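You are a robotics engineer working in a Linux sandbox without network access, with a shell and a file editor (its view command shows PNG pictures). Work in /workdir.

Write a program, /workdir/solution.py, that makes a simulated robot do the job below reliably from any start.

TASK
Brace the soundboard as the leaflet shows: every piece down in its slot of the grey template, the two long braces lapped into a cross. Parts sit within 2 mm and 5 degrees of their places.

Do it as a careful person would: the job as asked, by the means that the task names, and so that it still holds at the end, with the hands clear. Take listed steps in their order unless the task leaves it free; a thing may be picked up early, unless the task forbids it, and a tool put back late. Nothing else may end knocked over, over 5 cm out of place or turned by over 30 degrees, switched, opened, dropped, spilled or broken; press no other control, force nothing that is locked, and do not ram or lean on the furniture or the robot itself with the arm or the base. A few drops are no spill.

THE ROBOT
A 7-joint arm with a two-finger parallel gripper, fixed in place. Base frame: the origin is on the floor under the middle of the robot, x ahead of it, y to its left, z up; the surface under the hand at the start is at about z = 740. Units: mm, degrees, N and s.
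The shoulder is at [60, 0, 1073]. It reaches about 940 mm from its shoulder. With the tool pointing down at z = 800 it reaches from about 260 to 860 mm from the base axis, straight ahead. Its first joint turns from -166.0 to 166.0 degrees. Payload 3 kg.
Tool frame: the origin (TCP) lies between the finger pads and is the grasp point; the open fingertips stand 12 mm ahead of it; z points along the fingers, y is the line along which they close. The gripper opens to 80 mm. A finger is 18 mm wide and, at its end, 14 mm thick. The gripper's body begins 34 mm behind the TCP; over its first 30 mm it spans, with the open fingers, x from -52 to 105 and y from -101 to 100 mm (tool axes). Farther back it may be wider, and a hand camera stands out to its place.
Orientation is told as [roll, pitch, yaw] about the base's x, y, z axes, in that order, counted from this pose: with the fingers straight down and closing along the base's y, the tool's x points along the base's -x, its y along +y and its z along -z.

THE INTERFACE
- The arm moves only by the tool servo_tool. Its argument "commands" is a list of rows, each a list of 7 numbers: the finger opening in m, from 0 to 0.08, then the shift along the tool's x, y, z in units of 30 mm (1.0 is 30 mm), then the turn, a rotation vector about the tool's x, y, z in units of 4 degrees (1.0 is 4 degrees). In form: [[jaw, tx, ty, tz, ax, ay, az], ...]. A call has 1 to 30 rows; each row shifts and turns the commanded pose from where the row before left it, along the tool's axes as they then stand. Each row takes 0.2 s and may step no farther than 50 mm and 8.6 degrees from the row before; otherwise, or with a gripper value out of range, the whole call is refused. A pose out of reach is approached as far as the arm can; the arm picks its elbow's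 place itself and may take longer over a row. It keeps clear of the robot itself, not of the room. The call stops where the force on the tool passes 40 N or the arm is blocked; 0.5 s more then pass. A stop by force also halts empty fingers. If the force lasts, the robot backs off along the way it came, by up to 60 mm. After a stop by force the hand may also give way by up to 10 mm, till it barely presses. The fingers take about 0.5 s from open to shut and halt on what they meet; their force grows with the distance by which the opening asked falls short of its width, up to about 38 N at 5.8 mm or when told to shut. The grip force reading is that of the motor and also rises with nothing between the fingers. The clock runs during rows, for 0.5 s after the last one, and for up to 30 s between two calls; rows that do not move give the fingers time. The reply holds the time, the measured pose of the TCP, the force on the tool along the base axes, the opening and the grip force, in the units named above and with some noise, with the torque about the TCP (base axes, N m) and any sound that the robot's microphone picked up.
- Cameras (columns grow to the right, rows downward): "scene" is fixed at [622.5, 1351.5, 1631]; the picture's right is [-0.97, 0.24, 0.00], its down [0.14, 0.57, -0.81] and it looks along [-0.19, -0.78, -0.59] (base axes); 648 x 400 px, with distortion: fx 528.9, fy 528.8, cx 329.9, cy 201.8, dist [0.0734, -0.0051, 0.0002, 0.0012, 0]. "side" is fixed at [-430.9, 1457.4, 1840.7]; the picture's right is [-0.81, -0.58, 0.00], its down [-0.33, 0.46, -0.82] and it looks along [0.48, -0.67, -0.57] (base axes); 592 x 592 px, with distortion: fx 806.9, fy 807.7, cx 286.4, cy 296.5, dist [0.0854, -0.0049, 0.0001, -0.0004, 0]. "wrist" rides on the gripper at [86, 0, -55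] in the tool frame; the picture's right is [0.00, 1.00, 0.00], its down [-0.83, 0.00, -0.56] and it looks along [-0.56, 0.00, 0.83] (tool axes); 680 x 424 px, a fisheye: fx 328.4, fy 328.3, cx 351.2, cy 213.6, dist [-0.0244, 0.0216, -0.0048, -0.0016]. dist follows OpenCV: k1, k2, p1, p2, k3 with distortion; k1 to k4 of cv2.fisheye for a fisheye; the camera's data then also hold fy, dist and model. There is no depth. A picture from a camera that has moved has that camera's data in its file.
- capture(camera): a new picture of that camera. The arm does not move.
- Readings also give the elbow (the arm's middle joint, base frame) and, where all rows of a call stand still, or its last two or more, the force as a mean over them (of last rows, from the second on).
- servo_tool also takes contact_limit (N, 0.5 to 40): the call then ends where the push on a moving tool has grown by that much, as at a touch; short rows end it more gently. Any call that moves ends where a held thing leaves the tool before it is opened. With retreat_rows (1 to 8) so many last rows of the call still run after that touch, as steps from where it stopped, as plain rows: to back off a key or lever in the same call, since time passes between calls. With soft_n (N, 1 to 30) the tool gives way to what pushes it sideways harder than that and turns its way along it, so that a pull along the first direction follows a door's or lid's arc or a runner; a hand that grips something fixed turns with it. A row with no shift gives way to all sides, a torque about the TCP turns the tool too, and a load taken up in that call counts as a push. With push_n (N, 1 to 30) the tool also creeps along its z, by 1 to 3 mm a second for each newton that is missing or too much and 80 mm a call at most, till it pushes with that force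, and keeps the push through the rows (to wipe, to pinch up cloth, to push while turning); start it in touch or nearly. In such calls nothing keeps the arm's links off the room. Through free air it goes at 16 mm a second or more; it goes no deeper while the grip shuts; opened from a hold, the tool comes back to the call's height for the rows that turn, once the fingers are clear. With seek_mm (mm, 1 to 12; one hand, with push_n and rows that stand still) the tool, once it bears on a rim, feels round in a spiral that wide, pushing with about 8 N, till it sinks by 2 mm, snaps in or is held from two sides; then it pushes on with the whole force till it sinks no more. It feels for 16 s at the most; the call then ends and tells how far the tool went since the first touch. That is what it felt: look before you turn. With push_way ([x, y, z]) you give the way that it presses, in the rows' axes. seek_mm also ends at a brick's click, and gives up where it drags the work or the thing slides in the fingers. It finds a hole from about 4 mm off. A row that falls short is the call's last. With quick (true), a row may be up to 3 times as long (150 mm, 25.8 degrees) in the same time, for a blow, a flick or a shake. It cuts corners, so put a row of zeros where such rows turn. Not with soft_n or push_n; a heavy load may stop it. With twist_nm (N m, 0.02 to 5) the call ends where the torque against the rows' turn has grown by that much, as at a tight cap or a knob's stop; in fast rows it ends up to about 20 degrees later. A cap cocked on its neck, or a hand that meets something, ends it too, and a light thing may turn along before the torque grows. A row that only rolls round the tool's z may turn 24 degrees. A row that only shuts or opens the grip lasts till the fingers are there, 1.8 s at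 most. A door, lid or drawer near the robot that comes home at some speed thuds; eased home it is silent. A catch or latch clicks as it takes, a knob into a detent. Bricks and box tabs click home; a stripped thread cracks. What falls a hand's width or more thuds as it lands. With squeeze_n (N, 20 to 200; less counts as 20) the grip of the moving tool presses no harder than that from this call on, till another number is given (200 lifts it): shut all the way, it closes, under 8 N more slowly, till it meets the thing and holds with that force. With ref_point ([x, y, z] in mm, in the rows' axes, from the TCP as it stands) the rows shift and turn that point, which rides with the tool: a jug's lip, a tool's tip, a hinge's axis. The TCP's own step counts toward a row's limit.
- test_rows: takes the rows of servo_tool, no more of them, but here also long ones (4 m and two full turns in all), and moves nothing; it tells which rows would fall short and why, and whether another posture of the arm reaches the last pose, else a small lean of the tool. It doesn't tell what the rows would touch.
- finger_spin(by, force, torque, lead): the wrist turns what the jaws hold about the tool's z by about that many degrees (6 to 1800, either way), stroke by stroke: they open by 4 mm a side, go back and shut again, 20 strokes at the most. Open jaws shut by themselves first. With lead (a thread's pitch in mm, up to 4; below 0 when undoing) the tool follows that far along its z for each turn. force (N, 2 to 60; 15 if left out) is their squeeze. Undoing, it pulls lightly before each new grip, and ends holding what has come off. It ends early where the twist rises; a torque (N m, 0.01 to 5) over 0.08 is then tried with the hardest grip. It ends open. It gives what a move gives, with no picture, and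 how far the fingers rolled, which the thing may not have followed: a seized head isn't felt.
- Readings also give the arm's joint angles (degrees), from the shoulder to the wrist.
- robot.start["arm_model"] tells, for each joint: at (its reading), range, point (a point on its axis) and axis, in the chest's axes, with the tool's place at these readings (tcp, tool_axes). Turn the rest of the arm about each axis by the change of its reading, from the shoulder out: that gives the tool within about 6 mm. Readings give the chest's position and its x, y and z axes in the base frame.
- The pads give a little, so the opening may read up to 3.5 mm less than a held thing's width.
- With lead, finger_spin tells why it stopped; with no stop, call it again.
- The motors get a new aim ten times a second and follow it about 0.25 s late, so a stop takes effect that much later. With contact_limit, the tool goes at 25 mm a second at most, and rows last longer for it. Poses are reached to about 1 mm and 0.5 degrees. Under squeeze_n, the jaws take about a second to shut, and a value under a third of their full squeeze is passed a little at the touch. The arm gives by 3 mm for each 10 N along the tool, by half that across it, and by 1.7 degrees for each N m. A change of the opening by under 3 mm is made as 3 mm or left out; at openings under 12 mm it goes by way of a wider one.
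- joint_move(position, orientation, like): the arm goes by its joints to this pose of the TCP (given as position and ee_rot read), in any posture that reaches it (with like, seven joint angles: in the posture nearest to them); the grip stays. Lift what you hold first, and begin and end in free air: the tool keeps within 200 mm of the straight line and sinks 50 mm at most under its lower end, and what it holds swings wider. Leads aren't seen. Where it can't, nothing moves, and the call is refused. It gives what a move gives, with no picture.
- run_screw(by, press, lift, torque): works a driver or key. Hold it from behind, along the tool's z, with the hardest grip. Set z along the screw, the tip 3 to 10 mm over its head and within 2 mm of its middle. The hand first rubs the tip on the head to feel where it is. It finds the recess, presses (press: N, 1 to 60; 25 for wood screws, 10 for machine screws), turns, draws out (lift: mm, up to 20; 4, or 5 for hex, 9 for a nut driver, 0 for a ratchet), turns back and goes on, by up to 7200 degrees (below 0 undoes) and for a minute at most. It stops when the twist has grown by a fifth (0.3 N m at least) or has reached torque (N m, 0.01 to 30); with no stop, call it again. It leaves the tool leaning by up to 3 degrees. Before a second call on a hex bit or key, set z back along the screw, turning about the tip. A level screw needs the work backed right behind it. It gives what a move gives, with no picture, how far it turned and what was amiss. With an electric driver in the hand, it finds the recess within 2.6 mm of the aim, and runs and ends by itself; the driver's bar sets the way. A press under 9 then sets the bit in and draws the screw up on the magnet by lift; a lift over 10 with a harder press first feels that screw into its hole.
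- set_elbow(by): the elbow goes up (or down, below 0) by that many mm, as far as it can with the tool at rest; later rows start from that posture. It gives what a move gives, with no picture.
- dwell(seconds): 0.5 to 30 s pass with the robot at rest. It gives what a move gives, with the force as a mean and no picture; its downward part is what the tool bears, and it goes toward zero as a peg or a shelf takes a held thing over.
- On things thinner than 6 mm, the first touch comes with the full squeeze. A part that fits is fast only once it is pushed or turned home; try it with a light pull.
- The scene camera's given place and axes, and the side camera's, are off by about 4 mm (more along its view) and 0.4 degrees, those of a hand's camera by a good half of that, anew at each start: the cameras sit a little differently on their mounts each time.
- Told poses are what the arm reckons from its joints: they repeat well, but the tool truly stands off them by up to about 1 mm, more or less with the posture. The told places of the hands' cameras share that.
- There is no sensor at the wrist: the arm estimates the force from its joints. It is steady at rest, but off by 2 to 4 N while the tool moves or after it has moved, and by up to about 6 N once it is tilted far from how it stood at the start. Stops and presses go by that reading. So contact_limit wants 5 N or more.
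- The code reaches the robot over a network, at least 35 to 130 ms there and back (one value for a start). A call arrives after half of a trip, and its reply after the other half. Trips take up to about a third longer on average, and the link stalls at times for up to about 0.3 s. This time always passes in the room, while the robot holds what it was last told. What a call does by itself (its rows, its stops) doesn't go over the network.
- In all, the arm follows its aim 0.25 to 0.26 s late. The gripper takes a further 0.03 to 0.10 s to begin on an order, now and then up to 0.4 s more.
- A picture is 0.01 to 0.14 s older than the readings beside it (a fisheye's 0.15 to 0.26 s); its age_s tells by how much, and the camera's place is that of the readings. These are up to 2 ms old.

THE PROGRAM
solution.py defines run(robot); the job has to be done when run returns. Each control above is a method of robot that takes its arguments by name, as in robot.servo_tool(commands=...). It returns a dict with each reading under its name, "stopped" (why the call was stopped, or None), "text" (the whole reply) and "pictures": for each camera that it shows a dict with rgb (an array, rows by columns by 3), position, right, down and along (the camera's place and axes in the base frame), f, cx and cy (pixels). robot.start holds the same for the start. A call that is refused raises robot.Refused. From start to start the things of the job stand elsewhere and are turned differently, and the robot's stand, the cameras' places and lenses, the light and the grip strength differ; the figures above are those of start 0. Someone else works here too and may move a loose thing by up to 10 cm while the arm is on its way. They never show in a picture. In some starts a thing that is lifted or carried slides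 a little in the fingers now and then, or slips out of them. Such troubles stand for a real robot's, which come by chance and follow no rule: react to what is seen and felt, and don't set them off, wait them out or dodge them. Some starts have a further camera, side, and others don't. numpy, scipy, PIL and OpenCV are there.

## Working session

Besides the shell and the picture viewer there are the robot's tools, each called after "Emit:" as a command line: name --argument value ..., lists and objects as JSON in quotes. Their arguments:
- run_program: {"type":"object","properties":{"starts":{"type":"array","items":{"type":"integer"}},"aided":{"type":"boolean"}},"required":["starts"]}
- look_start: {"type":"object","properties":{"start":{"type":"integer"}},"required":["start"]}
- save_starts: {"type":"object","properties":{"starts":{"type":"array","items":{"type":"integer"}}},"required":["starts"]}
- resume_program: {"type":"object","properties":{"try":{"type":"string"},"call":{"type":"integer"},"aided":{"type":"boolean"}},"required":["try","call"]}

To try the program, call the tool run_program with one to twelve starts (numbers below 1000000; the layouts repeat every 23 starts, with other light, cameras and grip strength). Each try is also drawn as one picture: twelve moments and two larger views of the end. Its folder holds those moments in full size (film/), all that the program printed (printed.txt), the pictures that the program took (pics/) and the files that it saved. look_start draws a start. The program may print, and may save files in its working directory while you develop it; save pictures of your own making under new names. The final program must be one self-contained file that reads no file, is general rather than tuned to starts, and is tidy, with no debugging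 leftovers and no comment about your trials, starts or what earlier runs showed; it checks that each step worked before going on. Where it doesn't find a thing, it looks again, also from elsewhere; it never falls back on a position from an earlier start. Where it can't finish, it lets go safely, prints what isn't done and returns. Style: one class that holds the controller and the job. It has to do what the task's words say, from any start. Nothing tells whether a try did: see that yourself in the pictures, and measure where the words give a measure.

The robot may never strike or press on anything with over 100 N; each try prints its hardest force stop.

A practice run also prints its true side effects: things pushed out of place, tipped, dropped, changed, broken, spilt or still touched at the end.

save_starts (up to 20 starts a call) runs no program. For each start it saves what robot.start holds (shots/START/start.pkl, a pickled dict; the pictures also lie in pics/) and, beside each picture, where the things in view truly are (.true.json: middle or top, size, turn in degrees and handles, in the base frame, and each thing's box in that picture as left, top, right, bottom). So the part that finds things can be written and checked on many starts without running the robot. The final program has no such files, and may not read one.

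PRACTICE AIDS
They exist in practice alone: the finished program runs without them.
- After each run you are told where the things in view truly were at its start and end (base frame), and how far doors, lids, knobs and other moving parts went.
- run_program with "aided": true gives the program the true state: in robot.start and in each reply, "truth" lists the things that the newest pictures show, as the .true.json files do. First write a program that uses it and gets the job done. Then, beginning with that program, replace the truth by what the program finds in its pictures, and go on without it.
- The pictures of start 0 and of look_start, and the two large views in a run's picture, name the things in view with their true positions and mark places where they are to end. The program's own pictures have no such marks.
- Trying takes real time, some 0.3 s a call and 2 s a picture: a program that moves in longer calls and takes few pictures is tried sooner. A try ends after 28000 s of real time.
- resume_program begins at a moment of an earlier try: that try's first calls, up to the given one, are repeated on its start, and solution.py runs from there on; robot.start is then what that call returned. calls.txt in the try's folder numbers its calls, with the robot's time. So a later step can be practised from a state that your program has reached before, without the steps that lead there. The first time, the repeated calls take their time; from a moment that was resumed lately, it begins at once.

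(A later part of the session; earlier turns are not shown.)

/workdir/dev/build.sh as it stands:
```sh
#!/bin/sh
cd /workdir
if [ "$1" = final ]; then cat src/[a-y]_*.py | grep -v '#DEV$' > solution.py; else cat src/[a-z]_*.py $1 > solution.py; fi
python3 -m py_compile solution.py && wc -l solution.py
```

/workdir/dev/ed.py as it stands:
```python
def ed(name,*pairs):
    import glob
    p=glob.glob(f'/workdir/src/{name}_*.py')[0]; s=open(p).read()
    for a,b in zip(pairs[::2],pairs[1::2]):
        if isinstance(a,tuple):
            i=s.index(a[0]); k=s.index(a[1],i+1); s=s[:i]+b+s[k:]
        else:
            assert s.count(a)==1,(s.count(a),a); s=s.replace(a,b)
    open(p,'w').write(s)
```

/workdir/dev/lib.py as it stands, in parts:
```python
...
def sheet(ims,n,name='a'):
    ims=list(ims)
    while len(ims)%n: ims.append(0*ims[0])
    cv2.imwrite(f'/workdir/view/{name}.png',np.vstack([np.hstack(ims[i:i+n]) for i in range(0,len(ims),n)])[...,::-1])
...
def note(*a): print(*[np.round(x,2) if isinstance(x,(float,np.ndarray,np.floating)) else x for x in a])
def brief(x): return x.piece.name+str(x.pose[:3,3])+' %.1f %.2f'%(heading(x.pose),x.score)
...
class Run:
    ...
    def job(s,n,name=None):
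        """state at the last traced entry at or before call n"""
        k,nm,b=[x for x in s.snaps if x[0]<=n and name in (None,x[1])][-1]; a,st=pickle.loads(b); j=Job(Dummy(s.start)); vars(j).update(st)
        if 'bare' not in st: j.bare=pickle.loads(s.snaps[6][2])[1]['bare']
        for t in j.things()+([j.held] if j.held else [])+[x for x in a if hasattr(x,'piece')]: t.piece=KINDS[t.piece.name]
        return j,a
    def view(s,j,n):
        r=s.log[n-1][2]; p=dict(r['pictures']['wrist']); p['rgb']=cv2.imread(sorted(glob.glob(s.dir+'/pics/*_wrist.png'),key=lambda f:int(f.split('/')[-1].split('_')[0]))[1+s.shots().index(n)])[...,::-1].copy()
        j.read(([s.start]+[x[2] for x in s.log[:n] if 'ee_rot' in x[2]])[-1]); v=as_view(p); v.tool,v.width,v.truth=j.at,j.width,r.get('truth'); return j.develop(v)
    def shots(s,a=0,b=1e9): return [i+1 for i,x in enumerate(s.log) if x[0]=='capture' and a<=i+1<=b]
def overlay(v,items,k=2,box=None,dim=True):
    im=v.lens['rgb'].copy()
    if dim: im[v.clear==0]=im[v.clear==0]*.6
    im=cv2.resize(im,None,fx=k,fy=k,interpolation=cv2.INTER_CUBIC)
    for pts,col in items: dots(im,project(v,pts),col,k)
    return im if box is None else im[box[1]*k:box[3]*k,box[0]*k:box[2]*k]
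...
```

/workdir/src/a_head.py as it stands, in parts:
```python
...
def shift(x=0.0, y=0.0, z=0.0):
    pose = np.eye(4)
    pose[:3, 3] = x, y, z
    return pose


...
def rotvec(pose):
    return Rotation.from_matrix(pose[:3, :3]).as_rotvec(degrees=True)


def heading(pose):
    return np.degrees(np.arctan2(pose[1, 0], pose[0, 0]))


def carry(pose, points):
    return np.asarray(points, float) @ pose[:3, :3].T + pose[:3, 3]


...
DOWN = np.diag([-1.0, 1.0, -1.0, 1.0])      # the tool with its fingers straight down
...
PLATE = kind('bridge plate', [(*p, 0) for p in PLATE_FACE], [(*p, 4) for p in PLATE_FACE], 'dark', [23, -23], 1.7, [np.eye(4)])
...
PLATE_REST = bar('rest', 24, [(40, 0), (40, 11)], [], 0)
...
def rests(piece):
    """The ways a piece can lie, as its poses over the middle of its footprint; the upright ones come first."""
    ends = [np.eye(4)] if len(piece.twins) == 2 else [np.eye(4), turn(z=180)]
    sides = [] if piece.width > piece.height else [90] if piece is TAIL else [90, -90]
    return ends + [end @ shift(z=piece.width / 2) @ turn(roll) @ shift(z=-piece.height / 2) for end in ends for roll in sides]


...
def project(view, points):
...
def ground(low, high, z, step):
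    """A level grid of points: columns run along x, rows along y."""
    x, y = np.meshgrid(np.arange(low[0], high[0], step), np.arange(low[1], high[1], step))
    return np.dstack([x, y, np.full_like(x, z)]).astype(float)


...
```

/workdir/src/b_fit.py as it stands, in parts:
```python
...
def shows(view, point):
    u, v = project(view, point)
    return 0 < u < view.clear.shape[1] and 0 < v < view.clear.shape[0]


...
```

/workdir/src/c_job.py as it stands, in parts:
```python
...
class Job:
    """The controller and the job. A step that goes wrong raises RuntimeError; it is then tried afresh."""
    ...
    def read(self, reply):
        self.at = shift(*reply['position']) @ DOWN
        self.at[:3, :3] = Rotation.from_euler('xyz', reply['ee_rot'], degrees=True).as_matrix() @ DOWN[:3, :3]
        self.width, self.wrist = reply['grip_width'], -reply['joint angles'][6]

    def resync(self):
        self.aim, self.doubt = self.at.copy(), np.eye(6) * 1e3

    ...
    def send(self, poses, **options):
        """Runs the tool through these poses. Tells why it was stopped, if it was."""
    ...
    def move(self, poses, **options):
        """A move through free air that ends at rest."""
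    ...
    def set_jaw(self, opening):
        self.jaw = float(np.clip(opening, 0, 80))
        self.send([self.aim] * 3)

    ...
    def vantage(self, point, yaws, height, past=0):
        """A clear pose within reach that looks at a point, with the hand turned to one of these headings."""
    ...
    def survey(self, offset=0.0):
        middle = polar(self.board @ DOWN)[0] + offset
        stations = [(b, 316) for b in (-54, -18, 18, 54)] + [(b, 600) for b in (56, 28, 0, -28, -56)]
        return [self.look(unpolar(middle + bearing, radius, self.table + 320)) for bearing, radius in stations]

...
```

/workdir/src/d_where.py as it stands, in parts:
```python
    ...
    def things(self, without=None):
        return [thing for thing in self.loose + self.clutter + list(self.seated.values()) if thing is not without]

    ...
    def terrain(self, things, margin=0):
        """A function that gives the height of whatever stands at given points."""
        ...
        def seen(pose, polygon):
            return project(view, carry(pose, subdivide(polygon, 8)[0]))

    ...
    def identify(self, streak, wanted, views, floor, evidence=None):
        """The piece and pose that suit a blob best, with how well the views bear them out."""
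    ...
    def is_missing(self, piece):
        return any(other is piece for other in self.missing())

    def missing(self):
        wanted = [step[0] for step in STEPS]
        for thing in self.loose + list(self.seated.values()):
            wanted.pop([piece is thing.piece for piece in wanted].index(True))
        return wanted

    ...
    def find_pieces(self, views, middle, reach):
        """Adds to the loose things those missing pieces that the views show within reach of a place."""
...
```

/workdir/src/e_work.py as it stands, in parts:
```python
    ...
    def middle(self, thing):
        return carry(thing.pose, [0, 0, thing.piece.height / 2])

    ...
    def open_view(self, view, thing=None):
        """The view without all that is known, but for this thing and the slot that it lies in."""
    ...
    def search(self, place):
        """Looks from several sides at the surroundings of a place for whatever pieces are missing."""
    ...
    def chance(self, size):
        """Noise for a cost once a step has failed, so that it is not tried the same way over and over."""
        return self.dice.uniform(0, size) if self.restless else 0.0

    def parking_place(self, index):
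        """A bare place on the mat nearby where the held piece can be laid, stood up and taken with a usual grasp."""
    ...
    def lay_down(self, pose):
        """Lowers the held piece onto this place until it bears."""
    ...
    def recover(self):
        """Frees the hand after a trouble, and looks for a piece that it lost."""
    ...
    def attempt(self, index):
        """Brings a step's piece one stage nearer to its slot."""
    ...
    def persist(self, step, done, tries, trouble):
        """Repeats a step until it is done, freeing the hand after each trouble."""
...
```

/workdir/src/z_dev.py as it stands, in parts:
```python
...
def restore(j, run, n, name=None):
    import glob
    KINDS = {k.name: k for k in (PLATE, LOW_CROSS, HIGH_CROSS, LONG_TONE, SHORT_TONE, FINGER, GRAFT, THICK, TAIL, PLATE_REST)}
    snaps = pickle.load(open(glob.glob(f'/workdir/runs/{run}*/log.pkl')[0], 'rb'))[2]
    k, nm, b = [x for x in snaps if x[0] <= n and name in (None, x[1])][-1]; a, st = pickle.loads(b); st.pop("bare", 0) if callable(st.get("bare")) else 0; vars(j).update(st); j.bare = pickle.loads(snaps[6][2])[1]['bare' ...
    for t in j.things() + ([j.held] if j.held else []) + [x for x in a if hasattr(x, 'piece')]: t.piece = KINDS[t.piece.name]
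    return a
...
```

Emit:
run_program --starts '[93,94,96,98,101,102,103]' --aided true

```text
start 93: the program ran to its end; ended at 803 s after 398 calls; force stops 0; side effects: none; picture: runs/028_start93/film.png
truly, at the start (base frame, mm): top-notched cross brace middle [292.0, 653.0, 748.0], turned 22.0 degrees; bottom-notched cross brace middle [679.0, 136.0, 748.0], turned 46.0 degrees; thick cross bar middle [714.0, 73.0, 748.0], turned 30.0 degrees; long tone bar middle [316.0, 508.0, 747.0], turned -149.0 degrees; short tone bar middle [67.0, 499.0, 747.0], turned 97.0 degrees; finger brace middle [133.0, 576.0, 746.0], turned 175.0 degrees; finger brace middle [203.0, 510.0, 746.0], turned 108.0 degrees; finger brace middle [467.0, 653.0, 746.0], turned 37.0 degrees; finger brace middle [706.0, -95.0, 746.0], turned 23.0 degrees; finger brace middle [847.0, 146.0, 746.0], turned 94.0 degrees; finger brace middle [854.0, 0.0, 746.0], turned -136.0 degrees; flat neck graft middle [587.0, -20.0, 744.0], turned 132.0 degrees; tail block middle [223.0, 417.0, 755.0], turned -80.0 degrees; dark bridge plate middle [800.0, 56.0, 753.0], turned -49.0 degrees
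truly, at the end (base frame, mm): top-notched cross brace middle [453.0, 297.0, 763.0], turned 0.0 degrees; bottom-notched cross brace middle [488.0, 332.0, 763.0], turned -90.0 degrees; thick cross bar middle [578.0, 207.0, 763.0], turned 45.0 degrees; long tone bar middle [403.0, 389.0, 762.0], turned -121.0 degrees; short tone bar middle [369.0, 408.0, 762.0], turned 59.0 degrees; finger brace middle [416.0, 265.0, 761.0], turned 89.0 degrees; finger brace middle [520.0, 409.0, 761.0], turned 0.0 degrees; finger brace middle [519.0, 369.0, 761.0], turned 0.0 degrees; finger brace middle [516.0, 194.0, 761.0], turned 135.0 degrees; finger brace middle [376.0, 264.0, 761.0], turned 90.0 degrees; finger brace middle [591.0, 269.0, 761.0], turned -45.0 degrees; flat neck graft middle [598.0, 186.0, 759.0], turned 45.0 degrees; tail block middle [346.0, 438.0, 770.0], turned -135.0 degrees; dark bridge plate middle [437.0, 347.0, 757.0], turned -45.0 degrees; wooden rest middle [802.0, 53.0, 745.0], turned 44.0 degrees; bracing leaflet middle [788.0, 502.0, 873.0], turned -37.0 degrees
calls 398 cpu 24 seated 14

start 94: the program ran to its end; ended at 849 s after 423 calls; force stops 0; side effects: none; picture: runs/028_start94/film.png
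truly, at the start (base frame, mm): top-notched cross brace middle [246.0, 463.0, 748.0], turned 48.0 degrees; bottom-notched cross brace middle [718.0, 270.0, 748.0], turned -53.0 degrees; thick cross bar middle [788.0, -101.0, 748.0], turned 20.0 degrees; long tone bar middle [275.0, 662.0, 747.0], turned -155.0 degrees; short tone bar middle [21.0, 505.0, 747.0], turned -98.0 degrees; finger brace middle [142.0, 567.0, 746.0], turned 24.0 degrees; finger brace middle [215.0, 509.0, 746.0], turned 50.0 degrees; finger brace middle [159.0, 330.0, 746.0], turned -129.0 degrees; finger brace middle [616.0, 46.0, 746.0], turned -108.0 degrees; finger brace middle [519.0, -66.0, 746.0], turned 150.0 degrees; finger brace middle [757.0, 98.0, 746.0], turned 100.0 degrees; flat neck graft middle [665.0, 124.0, 744.0], turned 53.0 degrees; tail block middle [202.0, 704.0, 755.0], turned -139.0 degrees; dark bridge plate middle [757.0, 7.0, 753.0], turned -38.0 degrees
truly, at the end (base frame, mm): top-notched cross brace middle [418.0, 262.0, 763.0], turned 0.0 degrees; bottom-notched cross brace middle [453.0, 297.0, 763.0], turned -90.0 degrees; thick cross bar middle [542.0, 172.0, 763.0], turned 45.0 degrees; long tone bar middle [368.0, 354.0, 762.0], turned -121.0 degrees; short tone bar middle [334.0, 373.0, 762.0], turned -121.0 degrees; finger brace middle [480.0, 159.0, 761.0], turned -45.0 degrees; finger brace middle [484.0, 374.0, 761.0], turned 0.0 degrees; finger brace middle [381.0, 229.0, 761.0], turned -90.0 degrees; finger brace middle [485.0, 334.0, 761.0], turned 0.0 degrees; finger brace middle [341.0, 229.0, 761.0], turned 90.0 degrees; finger brace middle [555.0, 234.0, 761.0], turned 135.0 degrees; flat neck graft middle [564.0, 151.0, 759.0],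 turned 45.0 degrees; tail block middle [311.0, 404.0, 770.0], turned -135.0 degrees; dark bridge plate middle [402.0, 312.0, 757.0], turned -45.0 degrees; wooden rest middle [757.0, 7.0, 745.0], turned 52.0 degrees; bracing leaflet middle [730.0, 481.0, 873.0], turned -43.0 degrees
calls 423 cpu 25 seated 14

start 96: the program ran to its end; ended at 810 s after 395 calls; force stops 0; side effects: none; picture: runs/028_start96/film.png
truly, at the start (base frame, mm): top-notched cross brace middle [509.0, 196.0, 748.0], turned 1.0 degrees; bottom-notched cross brace middle [475.0, -551.0, 748.0], turned 176.0 degrees; thick cross bar middle [711.0, -219.0, 748.0], turned -96.0 degrees; long tone bar middle [431.0, 372.0, 747.0], turned 169.0 degrees; short tone bar middle [703.0, 386.0, 747.0], turned 161.0 degrees; finger brace middle [548.0, 266.0, 746.0], turned 76.0 degrees; finger brace middle [550.0, 321.0, 746.0], turned -45.0 degrees; finger brace middle [409.0, 254.0, 746.0], turned -127.0 degrees; finger brace middle [483.0, -339.0, 746.0], turned -18.0 degrees; finger brace middle [665.0, -502.0, 746.0], turned -146.0 degrees; finger brace middle [374.0, -474.0, 746.0], turned 113.0 degrees; flat neck graft middle [427.0, -407.0, 744.0], turned -5.0 degrees; tail block middle [746.0, 238.0, 755.0], turned -152.0 degrees; dark bridge plate middle [596.0, -413.0, 753.0], turned -117.0 degrees
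truly, at the end (base frame, mm): top-notched cross brace middle [480.0, -60.0, 763.0], turned -45.0 degrees; bottom-notched cross brace middle [530.0, -60.0, 763.0], turned -135.0 degrees; thick cross bar middle [504.0, -212.0, 763.0], turned -180.0 degrees; long tone bar middle [511.0, 40.0, 762.0], turned -166.0 degrees; short tone bar middle [501.0, 78.0, 762.0], turned -166.0 degrees; finger brace middle [607.0, -29.0, 761.0], turned 135.0 degrees; finger brace middle [403.0, -29.0, 761.0], turned -135.0 degrees; finger brace middle [431.0, -57.0, 761.0], turned -135.0 degrees; finger brace middle [578.0, -56.0, 761.0], turned -45.0 degrees; finger brace middle [558.0, -178.0, 761.0], turned -90.0 degrees; finger brace middle [452.0, -177.0, 761.0], turned 90.0 degrees; flat neck graft middle [504.0, -242.0, 759.0], turned 0.0 degrees; tail block middle [505.0, 115.0, 770.0], turned 180.0 degrees; dark bridge plate middle [505.0, -14.0, 757.0], turned -90.0 degrees; wooden rest middle [596.0, -411.0, 745.0], turned -25.0 degrees; bracing leaflet middle [867.0, -51.0, 873.0], turned -98.0 degrees
calls 395 cpu 23 seated 14

start 98: the program ran to its end; ended at 937 s after 425 calls; force stops 0; side effects: none; picture: runs/028_start98/film.png
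truly, at the start (base frame, mm): top-notched cross brace middle [357.0, 566.0, 748.0], turned 49.0 degrees; bottom-notched cross brace middle [668.0, 109.0, 748.0], turned 44.0 degrees; thick cross bar middle [878.0, 299.0, 748.0], turned 55.0 degrees; long tone bar middle [144.0, 675.0, 747.0], turned 65.0 degrees; short tone bar middle [260.0, 601.0, 747.0], turned 30.0 degrees; finger brace middle [196.0, 488.0, 746.0], turned 50.0 degrees; finger brace middle [316.0, 725.0, 746.0], turned 155.0 degrees; finger brace middle [272.0, 684.0, 746.0], turned -129.0 degrees; finger brace middle [720.0, 23.0, 746.0], turned 44.0 degrees; finger brace middle [786.0, 140.0, 746.0], turned -178.0 degrees; finger brace middle [616.0, -41.0, 746.0], turned 8.0 degrees; flat neck graft middle [771.0, -53.0, 744.0], turned -168.0 degrees; tail block middle [148.0, 419.0, 755.0], turned -123.0 degrees; dark bridge plate middle [890.0, 65.0, 753.0], turned -28.0 degrees
truly, at the end (base frame, mm): top-notched cross brace middle [452.0, 297.0, 763.0], turned 0.0 degrees; bottom-notched cross brace middle [488.0, 332.0, 763.0], turned -90.0 degrees; thick cross bar middle [577.0, 207.0, 763.0], turned 45.0 degrees; long tone bar middle [403.0, 389.0, 762.0], turned 59.0 degrees; short tone bar middle [369.0, 408.0, 762.0], turned 59.0 degrees; finger brace middle [519.0, 370.0, 761.0], turned 0.0 degrees; finger brace middle [516.0, 194.0, 761.0], turned 135.0 degrees; finger brace middle [519.0, 409.0, 761.0], turned -180.0 degrees; finger brace middle [376.0, 265.0, 761.0], turned 90.0 degrees; finger brace middle [590.0, 270.0, 761.0], turned 135.0 degrees; finger brace middle [416.0, 265.0, 761.0], turned 90.0 degrees; flat neck graft middle [599.0, 186.0, 759.0], turned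 -135.0 degrees; tail block middle [346.0, 438.0, 770.0], turned -135.0 degrees; dark bridge plate middle [438.0, 348.0, 757.0], turned -45.0 degrees
calls 425 cpu 26 seated 14

start 101: the program ran to its end; ended at 2334 s after 1294 calls; force stops 0; side effects: none; picture: runs/028_start101/film.png
truly, at the start (base frame, mm): top-notched cross brace middle [255.0, 571.0, 748.0], turned 45.0 degrees; bottom-notched cross brace middle [664.0, 167.0, 748.0], turned 42.0 degrees; thick cross bar middle [711.0, 140.0, 748.0], turned 47.0 degrees; long tone bar middle [297.0, 717.0, 747.0], turned -121.0 degrees; short tone bar middle [183.0, 703.0, 747.0], turned 41.0 degrees; finger brace middle [368.0, 702.0, 746.0], turned 96.0 degrees; finger brace middle [10.0, 676.0, 746.0], turned 118.0 degrees; finger brace middle [108.0, 605.0, 746.0], turned -134.0 degrees; finger brace middle [794.0, 43.0, 746.0], turned -122.0 degrees; finger brace middle [629.0, 50.0, 746.0], turned 161.0 degrees; finger brace middle [592.0, 151.0, 746.0], turned -158.0 degrees; flat neck graft middle [551.0, 22.0, 744.0], turned 154.0 degrees; tail block middle [511.0, 552.0, 755.0], turned 131.0 degrees; dark bridge plate middle [792.0, 130.0, 753.0], turned -51.0 degrees; bracing leaflet middle [690.0, 605.0, 873.0], turned -43.0 degrees
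truly, at the end (base frame, mm): top-notched cross brace middle [417.0, 332.0, 763.0], turned 0.0 degrees; bottom-notched cross brace middle [453.0, 367.0, 763.0], turned -90.0 degrees; thick cross bar middle [711.0, 140.0, 748.0], turned 47.0 degrees; long tone bar middle [367.0, 424.0, 762.0], turned -121.0 degrees; short tone bar middle [333.0, 444.0, 762.0], turned 59.0 degrees; finger brace middle [484.0, 445.0, 761.0], turned 0.0 degrees; finger brace middle [555.0, 305.0, 761.0], turned 135.0 degrees; finger brace middle [341.0, 300.0, 761.0], turned 90.0 degrees; finger brace middle [380.0, 300.0, 761.0], turned -90.0 degrees; finger brace middle [528.0, 40.0, 754.0], turned 164.0 degrees; finger brace middle [484.0, 404.0, 761.0], turned -180.0 degrees; flat neck graft middle [551.0, 22.0, 744.0], turned 154.0 degrees; tail block middle [511.0, 552.0, 755.0], turned 131.0 degrees; dark bridge plate middle [402.0, 382.0, 757.0], turned -45.0 degrees; wooden rest middle [790.0, 132.0, 745.0], turned 37.0 degrees
Not finished: no finger brace was found. Not in their slots: finger brace, neck graft, thick cross bar, tail block
calls 1294 cpu 159 seated 10

start 102: the program ran to its end; ended at 781 s after 375 calls; force stops 0; side effects: none; picture: runs/028_start102/film.png
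truly, at the start (base frame, mm): top-notched cross brace middle [172.0, 538.0, 748.0], turned -136.0 degrees; bottom-notched cross brace middle [624.0, 164.0, 748.0], turned 38.0 degrees; thick cross bar middle [673.0, 106.0, 748.0], turned 40.0 degrees; long tone bar middle [266.0, 552.0, 747.0], turned -125.0 degrees; short tone bar middle [59.0, 638.0, 747.0], turned 46.0 degrees; finger brace middle [119.0, 601.0, 746.0], turned -34.0 degrees; finger brace middle [230.0, 697.0, 746.0], turned 68.0 degrees; finger brace middle [151.0, 668.0, 746.0], turned -39.0 degrees; finger brace middle [558.0, -1.0, 746.0], turned 3.0 degrees; finger brace middle [794.0, 262.0, 746.0], turned -99.0 degrees; finger brace middle [607.0, -106.0, 746.0], turned -12.0 degrees; flat neck graft middle [668.0, -145.0, 744.0], turned 59.0 degrees; tail block middle [130.0, 771.0, 755.0], turned -55.0 degrees; dark bridge plate middle [727.0, 55.0, 753.0], turned -62.0 degrees; wooden rest middle [727.0, 55.0, 745.0], turned 28.0 degrees; bracing leaflet middle [590.0, 552.0, 873.0], turned -47.0 degrees
truly, at the end (base frame, mm): top-notched cross brace middle [382.0, 297.0, 763.0], turned 0.0 degrees; bottom-notched cross brace middle [417.0, 333.0, 763.0], turned -90.0 degrees; thick cross bar middle [507.0, 207.0, 763.0], turned 45.0 degrees; long tone bar middle [332.0, 389.0, 762.0], turned -121.0 degrees; short tone bar middle [298.0, 408.0, 762.0], turned 59.0 degrees; finger brace middle [305.0, 265.0, 761.0], turned -89.0 degrees; finger brace middle [448.0, 409.0, 761.0], turned 0.0 degrees; finger brace middle [445.0, 194.0, 761.0], turned -45.0 degrees; finger brace middle [345.0, 265.0, 761.0], turned 90.0 degrees; finger brace middle [450.0, 370.0, 761.0], turned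 0.0 degrees; finger brace middle [519.0, 270.0, 761.0], turned -46.0 degrees; flat neck graft middle [528.0, 186.0, 759.0], turned 45.0 degrees; tail block middle [275.0, 438.0, 770.0], turned -135.0 degrees; dark bridge plate middle [367.0, 347.0, 757.0], turned -45.0 degrees; wooden rest middle [725.0, 58.0, 745.0], turned 25.0 degrees; bracing leaflet middle [590.0, 552.0, 873.0], turned -47.0 degrees
calls 375 cpu 23 seated 14

start 103: the program ran to its end; ended at 961 s after 463 calls; force stops 0; side effects: none; picture: runs/028_start103/film.png
truly, at the start (base frame, mm): top-notched cross brace middle [569.0, 313.0, 748.0], turned 0.0 degrees; bottom-notched cross brace middle [523.0, -432.0, 748.0], turned 91.0 degrees; thick cross bar middle [737.0, -266.0, 748.0], turned 11.0 degrees; long tone bar middle [621.0, 390.0, 747.0], turned 162.0 degrees; short tone bar middle [670.0, 284.0, 747.0], turned 6.0 degrees; finger brace middle [505.0, 372.0, 746.0], turned 163.0 degrees; finger brace middle [446.0, 474.0, 746.0], turned -174.0 degrees; finger brace middle [610.0, 491.0, 746.0], turned -166.0 degrees; finger brace middle [613.0, -383.0, 746.0], turned -105.0 degrees; finger brace middle [688.0, -475.0, 746.0], turned 19.0 degrees; finger brace middle [474.0, -312.0, 746.0], turned -1.0 degrees; flat neck graft middle [582.0, -224.0, 744.0], turned -2.0 degrees; tail block middle [606.0, 550.0, 755.0], turned -163.0 degrees; dark bridge plate middle [728.0, -384.0, 753.0], turned -86.0 degrees
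truly, at the end (base frame, mm): top-notched cross brace middle [580.0, 40.0, 763.0], turned -45.0 degrees; bottom-notched cross brace middle [630.0, 40.0, 763.0], turned -135.0 degrees; thick cross bar middle [604.0, -112.0, 763.0], turned 0.0 degrees; long tone bar middle [609.0, 140.0, 762.0], turned -166.0 degrees; short tone bar middle [600.0, 178.0, 762.0], turned 14.0 degrees; finger brace middle [707.0, 71.0, 761.0], turned 135.0 degrees; finger brace middle [503.0, 71.0, 761.0], turned -134.0 degrees; finger brace middle [552.0, -77.0, 761.0], turned 90.0 degrees; finger brace middle [679.0, 43.0, 761.0], turned -45.0 degrees; finger brace middle [658.0, -78.0, 761.0], turned 90.0 degrees; finger brace middle [531.0, 43.0, 761.0], turned 45.0 degrees; flat neck graft middle [604.0, -142.0, 759.0], turned 0.0 degrees; tail block middle [606.0, 215.0, 770.0], turned 180.0 degrees; dark bridge plate middle [605.0, 86.0, 757.0], turned -90.0 degrees; wooden rest middle [728.0, -382.0, 745.0], turned 3.0 degrees; bracing leaflet middle [928.0, 49.0, 873.0], turned -84.0 degrees
calls 463 cpu 26 seated 14
```

```bash
cd /workdir; python3 dev/sum.py 028
```

```text
028_start101 taps 11 picks 14 : 165 any; 177 park; 226!F slipped; 237 miss ['F']; 239 gone:F(380; 239 CHECK7; 249!F slipped; 259 miss ['F']; 261 gone:F(380; 261 CHECK7; 314!F slipped; 324 miss ['F']; 326 gone:F(555; 326 CHECK9; 369 gone:F(100; 381 miss ['F']; 400 miss ['F']; 418 miss ['F']; 418!no F was found; 422 gone:F(479; 422 CHECK10; 440 miss ['F']; 458 miss ['F']; 458!no F was found; 462 gone:F(479; 462 CHECK10; 480 miss ['F']; 498 miss ['F']; 498!no F was found; 502 gone:F(479; 502 CHECK10; 520 miss ['F']; 538 miss ['F']; 538!no F was found; 542 gone:F(479; 542 CHECK10; 560 gone:F(100; 572 miss ['F'];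 574 gone:F(479; 574 CHECK10; 593 miss ['F']; 611 miss ['F']; 611!no F was found; 615 gone:F(479; 615 CHECK10; 633 miss ['F']; 651 miss ['F']; 651!no F was found; 655 gone:F(479; 655 CHECK10; 673 miss ['F']; 691 miss ['F']; 691!no F was found; 695 gone:F(479; 695 CHECK10; 713 miss ['F']; 731 miss ['F']; 731!no F was found; 735 gone:F(479; 735 CHECK10; 753 miss ['F']; 771 miss ['F']; 771!no F was found; 775 gone:F(479; 775 CHECK10; 793 miss ['F']; 811 miss ['F']; 811!no F was found; 815 gone:F(479; 815 CHECK10; 833 miss ['F']; 851 miss ['F']; 851!no F was found; 855 gone:F(479; 855 CHECK10; 873 miss ['F']; 891 miss ['F']; 891!no F was found; 895 gone:F(479; 895 CHECK10; 913 miss ['F']; 931 miss ['F']; 931!no F was found; 935 gone:F(479; 935 CHECK10; 953 miss ['F']; 971 miss ['F']; 971!no F was found; 975 gone:F(479; 975 CHECK10; 993 miss ['F']; 1011 miss ['F']; 1011!no F was found; 1015 gone:F(479; 1015 CHECK10; 1033 miss ['F']; 1051 miss ['F']; 1051!no F was found; 1055 gone:F(479; 1055 CHECK10; 1073 miss ['F']; 1091 miss ['F']; 1091!no F was found; 1095 gone:F(479; 1095 CHECK10; 1113 miss ['F']; 1131 miss ['F']; 1131!no F was found; 1135 gone:F(479; 1135 CHECK10; 1153 miss ['F']; 1171 miss ['F']; 1171!no F was found; 1175 gone:F(479; 1175 CHECK10; 1193 miss ['F']; 1211 miss ['F']; 1211!no F was found; 1215 gone:F(479; 1215 CHECK10; 1233 miss ['F']; 1251 miss ['F']; 1251!no F was found; 1255 gone:F(479; 1255 CHECK10; 1273 miss ['F']; 1291 miss ['F']; 1291!no F was found
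028_start102 taps 15 picks 14 : 70 rub-0.1
028_start103 taps 14 picks 19 : 67!X1 slipped; 172!F slipped; 209 any; 222 park; 341 any; 341 any; 360 park; 398!thick cross bar slipped
028_start93 taps 14 picks 16 : 224 any; 236 park; 265 any; 277 park
028_start94 taps 15 picks 17 : 46 slid; 51 park; 105 any; 117 park; 254 any; 266 park
028_start96 taps 14 picks 16 : 319 any; 333 park; 355 any; 367 park
028_start98 taps 16 picks 16 : 36 any; 45 dragT; 47 any; 56 dragT; 58 any; 70 park; 100 rub0.4; 286!fingers did not close on F; 290 gone:F(785; 365 any; 377 park
```

```bash
cd /workdir; awk '$1>=308 && $1<=400' runs/028_start101/trace.txt | grep -E 'stop|find_p|pick|inspect|TROUBLE' | cut -c1-150; cat > dev/t37.py <<'E'
exec(open('dev/lib.py').read())
R=Run(sys.argv[1]); P=np.array([float(x) for x in sys.argv[2].split(',')]); lo,hi=int(sys.argv[3]),int(sys.argv[4])
j,a=R.job(hi); V=[R.view(j,n) for n in R.shots(lo,hi)]
ims=[];ims2=[]
for v in sorted([v for v in V if shows(v,P)],key=lambda v:norm(v.pose[:3,3]-P))[:5]:
    o=j.open_view(v); u,w=project(v,P).astype(int); u=np.clip(u,60,620); w=np.clip(w,60,364)
    ims.append(overlay(o,[(P[None],(255,0,0))],2,(u-60,w-60,u+60,w+60),False)); ims2.append(overlay(o,[],2,(u-60,w-60,u+60,w+60)))
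sheet(ims+ims2,len(ims))
E
python3 dev/t37.py 028_start101 528,40,754 314 324; cp view/a.png view/b.png; python3 dev/t37.py 028_start101 528,40,754 382 400;  python3 -c "
import cv2,numpy as np
a,b=cv2.imread('/workdir/view/a.png'),cv2.imread('/workdir/view/b.png'); w=max(a.shape[1],b.shape[1]); f=lambda x:np.pad(x,((0,0),(0,w-x.shape[1]),(0,0)))
cv2.imwrite('/workdir/view/a.png',np.vstack([f(b),f(a)]))"
```

```text
313 pick finger brace(10.3 676.6 740.2 117.5)0.88 . . . -> None
314    stop: stopped in row 13: the held thing left the tool; the commanded pose is now the measured on z=799.8 w=0.0 [-0.9, -1.5, 1.1]
314 attempt TROUBLE the finger brace slipped out of the fingers
324 find_pieces . . 240 -> None
326 inspect finger brace(555.1 304.0 755.2 -45.1) -> None
328 inspect finger brace(147.1 657.1 740.1 121.0)0.90 -> .
335 pick finger brace(147.1 657.8 740.3 121.0)0.90 . . . -> None
350 inspect finger brace(555.3 303.8 754.8 -45.1)0.96 -> .
369 find_pieces . . 720 -> None
369 inspect finger brace(1005.1 361.2 740.3 110.9)0.59 -> None
381 find_pieces . . 240 -> None
400 find_pieces . . 720 -> NoneTraceback (most recent call last):
  File "/workdir/dev/t37.py", line 8, in <module>
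    sheet(ims+ims2,len(ims))
    ~~~~~^^^^^^^^^^^^^^^^^^^
  File "<string>", line 19, in sheet
ZeroDivisionError: integer modulo by zero
```

View /workdir/view/a.png

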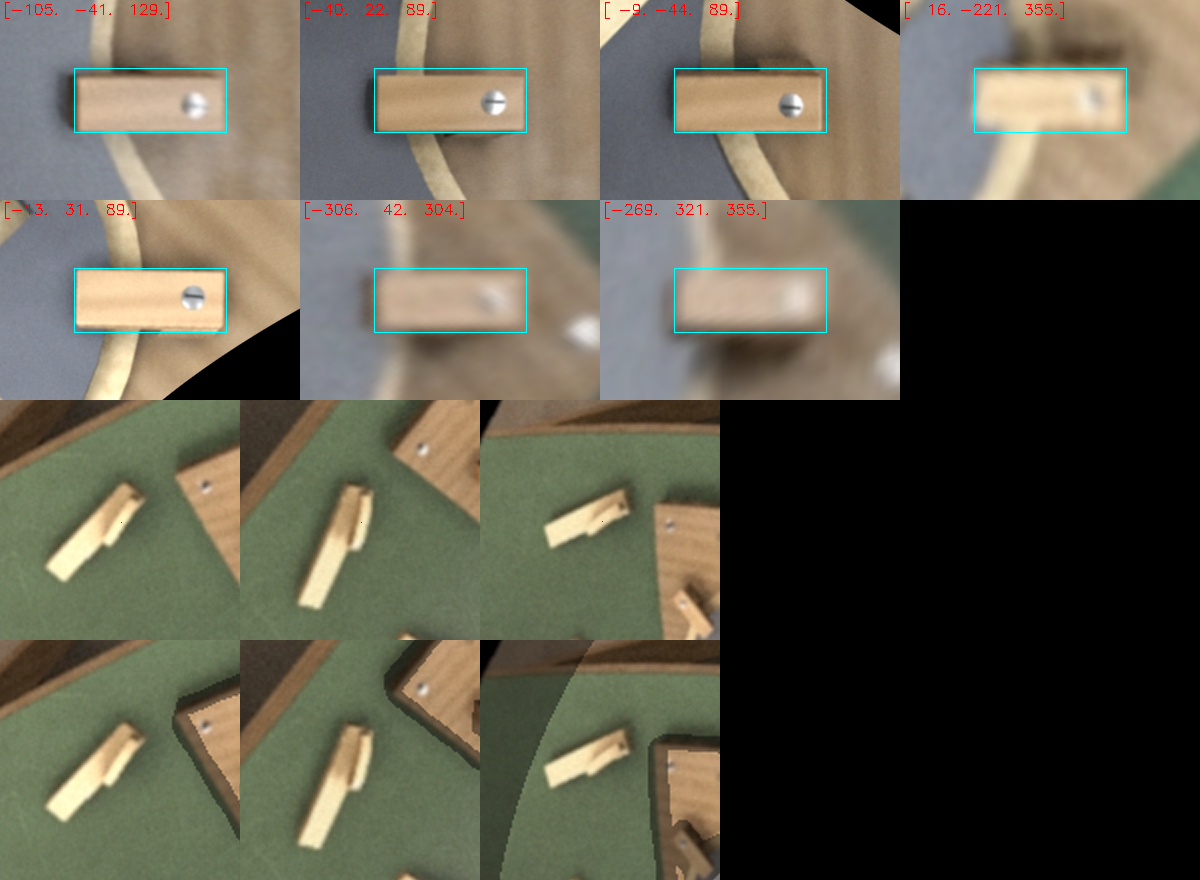

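```bash
cd /workdir; cat > dev/exp11.py <<'E'
def DEV(j):
    rng=np.random.default_rng(int(abs(j.at[0,3]*100+j.at[1,3]*10))+SEED); armed=[False]; move=Job.move; travel=Job.travel
    def dropping(self,poses,**o):
        if not (self.held and armed[0] and len(poses)>12 and self.aim[2,3]<900 and not o): return move(self,poses,**o)
        armed[0]=False; k=int(rng.integers(4,len(poses))); a=max(0,k-20)
        if a: self.send(poses[:a])
        part=(poses+poses[-1:]*3)[a:k+3]; steps=[inv(p)@q for p,q in zip([self.aim]+part,part)]
        rows=[[(0 if i<len(part)-3 else self.width+14)/1000,*(s[:3,3]/30).tolist(),*(rotvec(s)/4).tolist()] for i,s in enumerate(steps)]
        self.read(self.robot.servo_tool(commands=rows)); self.resync(); self.set_jaw(0)
        raise RuntimeError(f'the {self.held.piece.name} slipped (test)')
    Job.move=dropping
    j.persist(j.get_bearings, lambda: j.bench is not None, 3, None)
    for i in range(14):
        armed[0]=True; n=len(REC.log)
        try: j.persist(lambda: j.attempt(i), lambda: i in j.seated, 10, 'no')
        except RuntimeError as e:
            print('FAILED',i,n,e); note('FAILED',i); armed[0]=False
            if i<2: return
            j.recover()
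            if j.held: j.lay_down(j.parking_place(i))
SEED=0
E
cd dev; python3 - <<'E'
from ed import ed
ed('e', "shallow=bite < 3)", "shallow=bite < min(3, hold.height / 2))")
ed('d', """    def identify(self, streak, wanted, views, floor, evidence=None):
""", """    def identify(self, streak, wanted, views, floors, evidence=None):
""", """                for rest in rests(piece) + [shift(z=PLATE_REST.height) @ rest for rest in rests(piece) if piece is PLATE]:
                    laid = self.lay(piece, rest, centre, way, floor)
                    level""", """                raised = [shift(z=PLATE_REST.height) @ rest for rest in rests(piece) if piece is PLATE]
                lies = [self.lay(piece, rest, centre, way, floor) for floor in floors for rest in rests(piece)]
                lies += [self.lay(piece, rest, centre, way, floors[0]) for rest in raised]
                for laid in {laid.tobytes(): laid for laid in lies}.values():
                    level""", """        floor = self.terrain(self.seated.values())
        grid = ground(low""", """        grid = ground(low""", """            found = [self.identify(streak, wanted, open_views, floor, lambda""", """            floors = self.floors()
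            found = [self.identify(streak, wanted, open_views, floors, lambda""",
"""    def lay(self, piece""", """    def floors(self, thing=None):
        \"\"\"What a piece may lie on: the mat and the board with its seated pieces, or the loose things too.\"\"\"
        return self.terrain(self.seated.values()), self.terrain(self.things(thing))

    def lay(self, piece""",
"""        spine = carry(thing.pose, np.outer(np.linspace(-0.5, 0.5, 15) * thing.piece.length, [1, 0, 0]))
        return (self.terrain(self.loose, 3)(spine) > self.terrain([], 3)(spine)).mean() > 0.4
""", """        spine = carry(thing.pose, np.outer(np.linspace(-0.5, 0.5, 15) * thing.piece.length, [1, 0, 0]) + [0, 0, thing.piece.height / 2])
        return (self.terrain(self.loose, 2)(spine) > np.maximum(self.terrain([], 2)(spine), spine[:, 2] - 2)).mean() > 0.4
""")
ed('e', """[view] + thing.views,
                                  self.terrain(self.seated.values()))""", """[view] + thing.views, self.floors(thing))""")
E
cd ..; cat > dev/t38.py <<'E'
exec(open('/workdir/dev/lib.py').read())
R=Run(sys.argv[1])
for k in map(int,sys.argv[2:]):
    j,a=R.job(k,'find_pieces'); prev=max(x[0] for x in R.snaps if x[0]<k); S=R.shots(prev,k)[-(9 if a[1]>300 else 4):]; V=[R.view(j,n) for n in S]
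    o=j.identify; seen=[]
    def idf(*a):
        t=o(*a)
        if t.score>.3: seen.append(t)
        return t
    j.identify=idf; old=list(j.loose); t=time.time(); j.find_pieces(V,*a); print(k,'%.0fs'%(time.time()-t),[brief(t) for t in j.loose if not any(t is u for u in old)][-4:],'| missing',[p.name for p in j.missing()],'| other',[brief(t) for t in seen if not any(t is u for u in j.loose)][:6])
E
python3 dev/t38.py 028_start101 237 369 400 418
```

```text
237 0s ['finger brace[527.75  39.53 748.14] 163.4 0.68'] | missing [] | other []
369 2s ['tail block[511.72 550.8  740.54] 130.3 0.83', 'thick cross bar[710.62 138.65 740.68] 47.0 0.89', 'neck graft[550.46  21.2  740.03] 154.1 0.82', 'finger brace[1005.12  361.17  740.26] 110.9 0.59'] | missing [] | other ['finger brace[ 811.97 -322.74  740.11] 42.7 0.32', 'finger brace[ 812.58 -323.21  740.09] 46.7 0.33']
400 2s ['tail block[511.69 551.11 740.35] 130.3 0.84', 'thick cross bar[710.39 138.6  740.96] 46.9 0.90', 'neck graft[550.5   21.26 740.07] 154.0 0.79'] | missing ['finger brace'] | other ['thick cross bar[462.62 904.44 740.22] 147.1 0.67', 'finger brace[ 811.38 -322.98  740.19] 43.8 0.33', 'finger brace[ 811.75 -323.46  740.18] 47.5 0.33', 'finger brace[1004.13  363.42  740.24] 112.8 0.44']
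418 3s ['tail block[511.86 551.15 740.45] 130.5 0.83', 'thick cross bar[710.33 138.74 740.94] 47.0 0.95', 'neck graft[550.77  21.49 740.12] 153.6 0.79'] | missing ['finger brace'] | other ['thick cross bar[462.07 905.47 740.21] 146.5 0.58', 'thick cross bar[353.17 976.12 740.21] 146.9 0.67', 'finger brace[518.67 865.56 740.21] 146.6 0.37', 'finger brace[1017.36  355.92  743.7 ] 112.3 0.35', 'finger brace[518.79 865.32 740.22] 145.3 0.37']
```

```bash
cd /workdir/dev; python3 - <<'E'
from ed import ed
ed('e', """                self.find_pieces(self.survey(offset), self.board[:3, 3], 720)
""", """                self.find_pieces(self.survey(offset), self.board[:3, 3], 720)
                for place in self.drops[::-1]:
                    if self.is_missing(piece):
                        self.search(place)
""", """        point, facing = np.r_[place[:2], self.table], heading(self.aim @ DOWN)
        poses = [self.vantage(point, [facing + yaw], 130) for yaw in (0, 90, 180, 270)]
""", """        point, facing = np.r_[place[:2], self.table], heading(self.aim @ DOWN) + self.chance(90)
        poses = [self.vantage(point, [facing + yaw], 130 - self.chance(30)) for yaw in (0, 90, 180, 270)]
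""", """        if lost is not None:
            self.search(lost)
""", """        if lost is not None:
            self.drops.append(lost)
            self.search(lost)
""", "self.middle(thing)[2] < self.table + 14", "self.middle(thing)[2] < self.table + 12")
ed('c', """        self.loose, self.clutter, self.strays, self.refuted, self.seated = [], [], [], [], {}
""", """        self.loose, self.clutter, self.strays, self.seated = [], [], [], {}
        self.drops, self.refuted = [], []       # where pieces fell, and where one was wrongly thought to lie
""")
E
cat > exp12.py <<'E'
def DEV(j):
    at,w=j.at,j.width; restore(j,'028_start101',226,'recover'); j.at,j.width=at,w; j.resync(); j.drops=[]
    j.recover(); j.persist(lambda: j.attempt(7), lambda: 7 in j.seated, 8, 'no')
E
cd ..; dev/build.sh dev/exp12.py
```

```text
1588 solution.py
```

Emit:
resume_program --try "028_start101" --call 226 --aided true

```text
start 101: the program ran to its end; ended at 616 s after 74 calls; force stops 0; side effects: none; picture: runs/029_start101/film.png
truly, at the start (base frame, mm): top-notched cross brace middle [255.0, 571.0, 748.0], turned 45.0 degrees; bottom-notched cross brace middle [664.0, 167.0, 748.0], turned 42.0 degrees; thick cross bar middle [711.0, 140.0, 748.0], turned 47.0 degrees; long tone bar middle [297.0, 717.0, 747.0], turned -121.0 degrees; short tone bar middle [183.0, 703.0, 747.0], turned 41.0 degrees; finger brace middle [368.0, 702.0, 746.0], turned 96.0 degrees; finger brace middle [10.0, 676.0, 746.0], turned 118.0 degrees; finger brace middle [108.0, 605.0, 746.0], turned -134.0 degrees; finger brace middle [794.0, 43.0, 746.0], turned -122.0 degrees; finger brace middle [629.0, 50.0, 746.0], turned 161.0 degrees; finger brace middle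 [592.0, 151.0, 746.0], turned -158.0 degrees; flat neck graft middle [551.0, 22.0, 744.0], turned 154.0 degrees; tail block middle [511.0, 552.0, 755.0], turned 131.0 degrees; dark bridge plate middle [792.0, 130.0, 753.0], turned -51.0 degrees; bracing leaflet middle [690.0, 605.0, 873.0], turned -43.0 degrees
truly, at the end (base frame, mm): top-notched cross brace middle [417.0, 332.0, 763.0], turned 0.0 degrees; bottom-notched cross brace middle [453.0, 367.0, 763.0], turned -90.0 degrees; thick cross bar middle [711.0, 140.0, 748.0], turned 47.0 degrees; long tone bar middle [367.0, 424.0, 762.0], turned -121.0 degrees; short tone bar middle [333.0, 444.0, 762.0], turned 59.0 degrees; finger brace middle [484.0, 445.0, 761.0], turned 0.0 degrees; finger brace middle [10.0, 676.0, 746.0], turned 118.0 degrees; finger brace middle [85.0, 555.0, 746.0], turned -134.0 degrees; finger brace middle [380.0, 301.0, 761.0], turned -90.0 degrees; finger brace middle [528.0, 40.0, 754.0], turned 164.0 degrees; finger brace middle [484.0, 404.0, 761.0], turned -180.0 degrees; flat neck graft middle [551.0, 22.0, 744.0], turned 154.0 degrees; tail block middle [511.0, 552.0, 755.0], turned 131.0 degrees; dark bridge plate middle [402.0, 382.0, 757.0], turned -45.0 degrees; bracing leaflet middle [690.0, 605.0, 873.0], turned -43.0 degrees; wooden rest middle [790.0, 132.0, 745.0], turned 37.0 degrees
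calls 74 cpu 2 seated 8
```

```bash
cd /workdir; grep -v -E 'trim|inspect' runs/029*/trace.txt | cut -c1-150 | head -50
```

```text
11 find_pieces . . 240 -> None
11    missing ['finger brace']
11 recover -> None
14    side 0
22 find_pieces . . 240 -> None
22    missing ['finger brace']
24    side finger brace(87.4 556.1 740.1 44.9)0.94
26    along [-0.38 -0.24  0.32] 0.2 0.94 dz 0.2
31    width 5.7 7.0 axis 1 [ 87.15 556.19 758.8  137.75  -0.1    0.1 ]
32 pick finger brace(87.3 555.6 740.3 45.1)0.94 . . . -> None
33    stop: stopped in row 4: the held thing left the tool; the commanded pose is now the measured one z=800.0 w=0.0 [-1.3, -0.1, 0.1]
33 attempt TROUBLE the finger brace slipped out of the fingers
42    short [ -0.74  -0.69  -1.7   -0.07  -0.72 -18.15] [ 87.29 556.02 850.3  201.61   0.6   -0.4 ] 468.95
43    short [ -1.04  -0.39  -1.4   -0.12  -0.63 -18.25] [ 87.32 556.31 850.6  201.48   0.5   -0.4 ] 468.95
43 recover TROUBLE the arm fell short of a pose
45 recover -> None
47    side finger brace(380.6 300.7 755.5 -90.1)0.05
47 check 7 -> False
49    side finger brace(793.8 43.6 740.0 57.6)0.95
51    along [ 0.26 -0.43  0.56] -0.02 0.93 dz 0.39
55    width 5.7 7.0 axis 1 [  3.42 735.31 758.5   54.28   0.    -0.1 ]
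56 pick finger brace(794.3 43.6 740.3 57.6)0.95 . . . -> None
59    in hand [-0.17  0.16  0.76] [ 0.01  0.2  -0.05] 0.79
59    grip [-0.33  0.14 18.18] slot [1.02 0.31 0.06] -0.09 0.77
59 aim_at_slot 7 (380.5 300.0 755.2 89.9) -> (380.2 301.0 755.3 89.8)
69    tap 0 0 -0.15 [0.08 0.  ] [ 0.08 -0.21 -0.03] [-0.3, 2.5, 1.1]
69 insert 7 (380.2 301.0 755.3 89.8) -> True
74    side finger brace(380.2 300.7 755.5 -90.1)0.94
74    ends [0.47 0.2 ] [-0.64 -0.33]
74 check 7 -> True
```

```bash
cd /workdir; sed -i "s/if t.score>.3: seen.append(t)/print('  streak',a[0], t.score and brief(t))/" dev/t38.py; sed -i "s/if 'bare' not in st: j.bare=pickle.loads(s.snaps\[6\]\[2\])\[1\]\['bare'\]/if 'bare' not in st: j.bare=pickle.loads(s.snaps[min(6,len(s.snaps)-1)][2])[1]['bare']/" dev/lib.py; python3 dev/t38.py 029 11 22; python3 dev/t37.py 029 528,40,754 0 11
```

```text
  streak (array([ 716.89, -100.51]), array([-0.73,  0.69]), np.float64(78.08653397053043)) 0.0
  streak (array([713.03, -48.5 ]), array([-0.73,  0.68]), np.float64(78.22314659647535)) 0.0
  streak (array([674.42, 162.12]), array([0.67, 0.74]), np.float64(240.6976474070832)) 0.0
  streak (array([377.03, 173.56]), array([-0.71,  0.7 ]), np.float64(86.86586594755728)) 0.0
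  streak (array([575.71, 212.83]), array([0.66, 0.76]), np.float64(123.91795795752694)) 0.0
  streak (array([297.65, 258.02]), array([-0.68,  0.73]), np.float64(58.52954313417986)) 0.0
  streak (array([653.98, 258.66]), array([0.68, 0.73]), np.float64(54.3444592143143)) finger brace[655.61 257.27 752.23] 44.4 0.33
  streak (array([674.51, 162.04]), array([0.67, 0.74]), np.float64(240.64694234734793)) 0.0
  streak (array([364.78, 187.25]), array([-0.69,  0.72]), np.float64(253.72922777284663)) 0.0
  streak (array([597.85, 224.11]), array([0.79, 0.61]), np.float64(185.4856924524866)) 0.0
  streak (array([ 715.33, -104.17]), array([-0.7 ,  0.71]), np.float64(92.55339802819434)) 0.0
  streak (array([706.13, -47.7 ]), array([-0.78,  0.63]), np.float64(61.96082867439429)) finger brace[713.78 -50.3  740.22] 134.3 0.30
  streak (array([585.88,  15.6 ]), array([-0.87,  0.5 ]), np.float64(26.30989304831147)) 0.0
  streak (array([675.92, 161.73]), array([0.66, 0.76]), np.float64(243.2105845412119)) 0.0
  streak (array([396.28, 159.81]), array([-0.71,  0.7 ]), np.float64(71.30100490078414)) 0.0
  streak (array([568.82, 203.12]), array([0.67, 0.74]), np.float64(110.03204082238221)) 0.0
  streak (array([637.07, 243.09]), array([0.76, 0.65]), np.float64(72.71838233126957)) 0.0
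  streak (array([308.32, 246.8 ]), array([-0.74,  0.67]), np.float64(72.91196349403245)) 0.0
  streak (array([330.43, 270.31]), array([-0.91, -0.41]), np.float64(19.87515760603346)) 0.0
  streak (array([676.23, 161.46]), array([0.66, 0.75]), np.float64(243.08865864046174)) 0.0
  streak (array([580.46, 205.47]), array([0.79, 0.62]), np.float64(208.37313701751737)) 0.0
  streak (array([314.82, 253.2 ]), array([-1.  , -0.01]), np.float64(67.93809120975523)) 0.0
  streak (array([ 712.34, -104.15]), array([-0.71,  0.71]), np.float64(108.09375588257106)) 0.0
  streak (array([695.46, -42.31]), array([-0.78,  0.62]), np.float64(50.413765456947374)) finger brace[704.15 -40.52 740.21] 135.2 0.29
  streak (array([572.09,  22.4 ]), array([-0.8,  0.6]), np.float64(56.83601361913625)) finger brace[572.45  32.87 740.18] 135.8 0.06
  streak (array([650.55,  28.31]), array([-0.78,  0.62]), np.float64(20.750166297274813)) finger brace[658.9   25.97 740.16] 165.8 0.02
  streak (array([676.03, 161.6 ]), array([0.63, 0.78]), np.float64(244.43916006160907)) 0.0
  streak (array([712.44, 128.34]), array([0.78, 0.62]), np.float64(17.939323832671136)) 0.0
  streak (array([520.64, 139.48]), array([0.81, 0.59]), np.float64(38.74896249374232)) finger brace[535.34 138.75 752.56] 42.3 0.11
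  streak (array([401.94, 160.45]), array([-0.7 ,  0.71]), np.float64(50.100902756708734)) finger brace[401.06 173.41 752.2 ] 131.7 0.02
  streak (array([563.52, 195.28]), array([0.68, 0.73]), np.float64(91.4582257717354)) 0.0
  streak (array([628.34, 230.44]), array([0.76, 0.65]), np.float64(57.316980921928476)) finger brace[628.91 230.43 752.18] 45.1 0.30
  streak (array([656.34, 233.4 ]), array([0.71, 0.71]), np.float64(44.421706098265645)) 0.0
  streak (array([268.05, 260.09]), array([-0.8 ,  0.61]), np.float64(21.99932028115097)) 0.0
  streak (array([657.55,  34.16]), array([-0.8, -0.6]), np.float64(30.033172659690624)) 0.0
  streak (array([676.46, 161.25]), array([0.63, 0.78]), np.float64(244.37819954198855)) 0.0
  streak (array([585.65, 202.1 ]), array([0.81, 0.59]), np.float64(217.5589574785928)) 0.0
  streak (array([325.09, 252.9 ]), array([0.98, 0.18]), np.float64(53.11043056236154)) finger brace[326.44 246.22 752.19] 11.4 0.05
11 1s [] | missing ['finger brace'] | other []
  streak (array([179.52, 703.11]), array([0.89, 0.45]), np.float64(44.938071682892904)) finger brace[179.39 703.81 740.59] 28.8 0.82
  streak (array([ 47.21, 814.99]), array([-0.9 ,  0.43]), np.float64(49.375456679855056)) finger brace[ 48.26 802.1  740.17] 152.3 0.07
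  streak (array([-124.16,  669.65]), array([-0.82,  0.57]), np.float64(20.343472484160394)) 0.0
  streak (array([ 45.38, 803.95]), array([-0.95,  0.3 ]), np.float64(28.49864252746094)) finger brace[ 47.   798.72 740.19] 161.1 0.06
  streak (array([230.57, 405.11]), array([-0.18,  0.98]), np.float64(86.24276673837068)) 0.0
  streak (array([-105.2 ,  656.03]), array([-0.81,  0.59]), np.float64(67.12545966060054)) 0.0
  streak (array([-71.94, 636.61]), array([0.46, 0.89]), np.float64(14.503234597462129)) 0.0
  streak (array([-116.64,  671.43]), array([-0.81,  0.59]), np.float64(42.33738739835156)) finger brace[-118.52  667.76  740.2 ] 144.2 0.04
  streak (array([212.98, 422.1 ]), array([0.59, 0.81]), np.float64(44.794615161627455)) 0.0
  streak (array([-100.46,  659.67]), array([-0.81,  0.59]), np.float64(82.32936674056384)) 0.0
22 0s ['finger brace[179.39 703.81 740.59] 28.8 0.82'] | missing ['finger brace'] | other []
```

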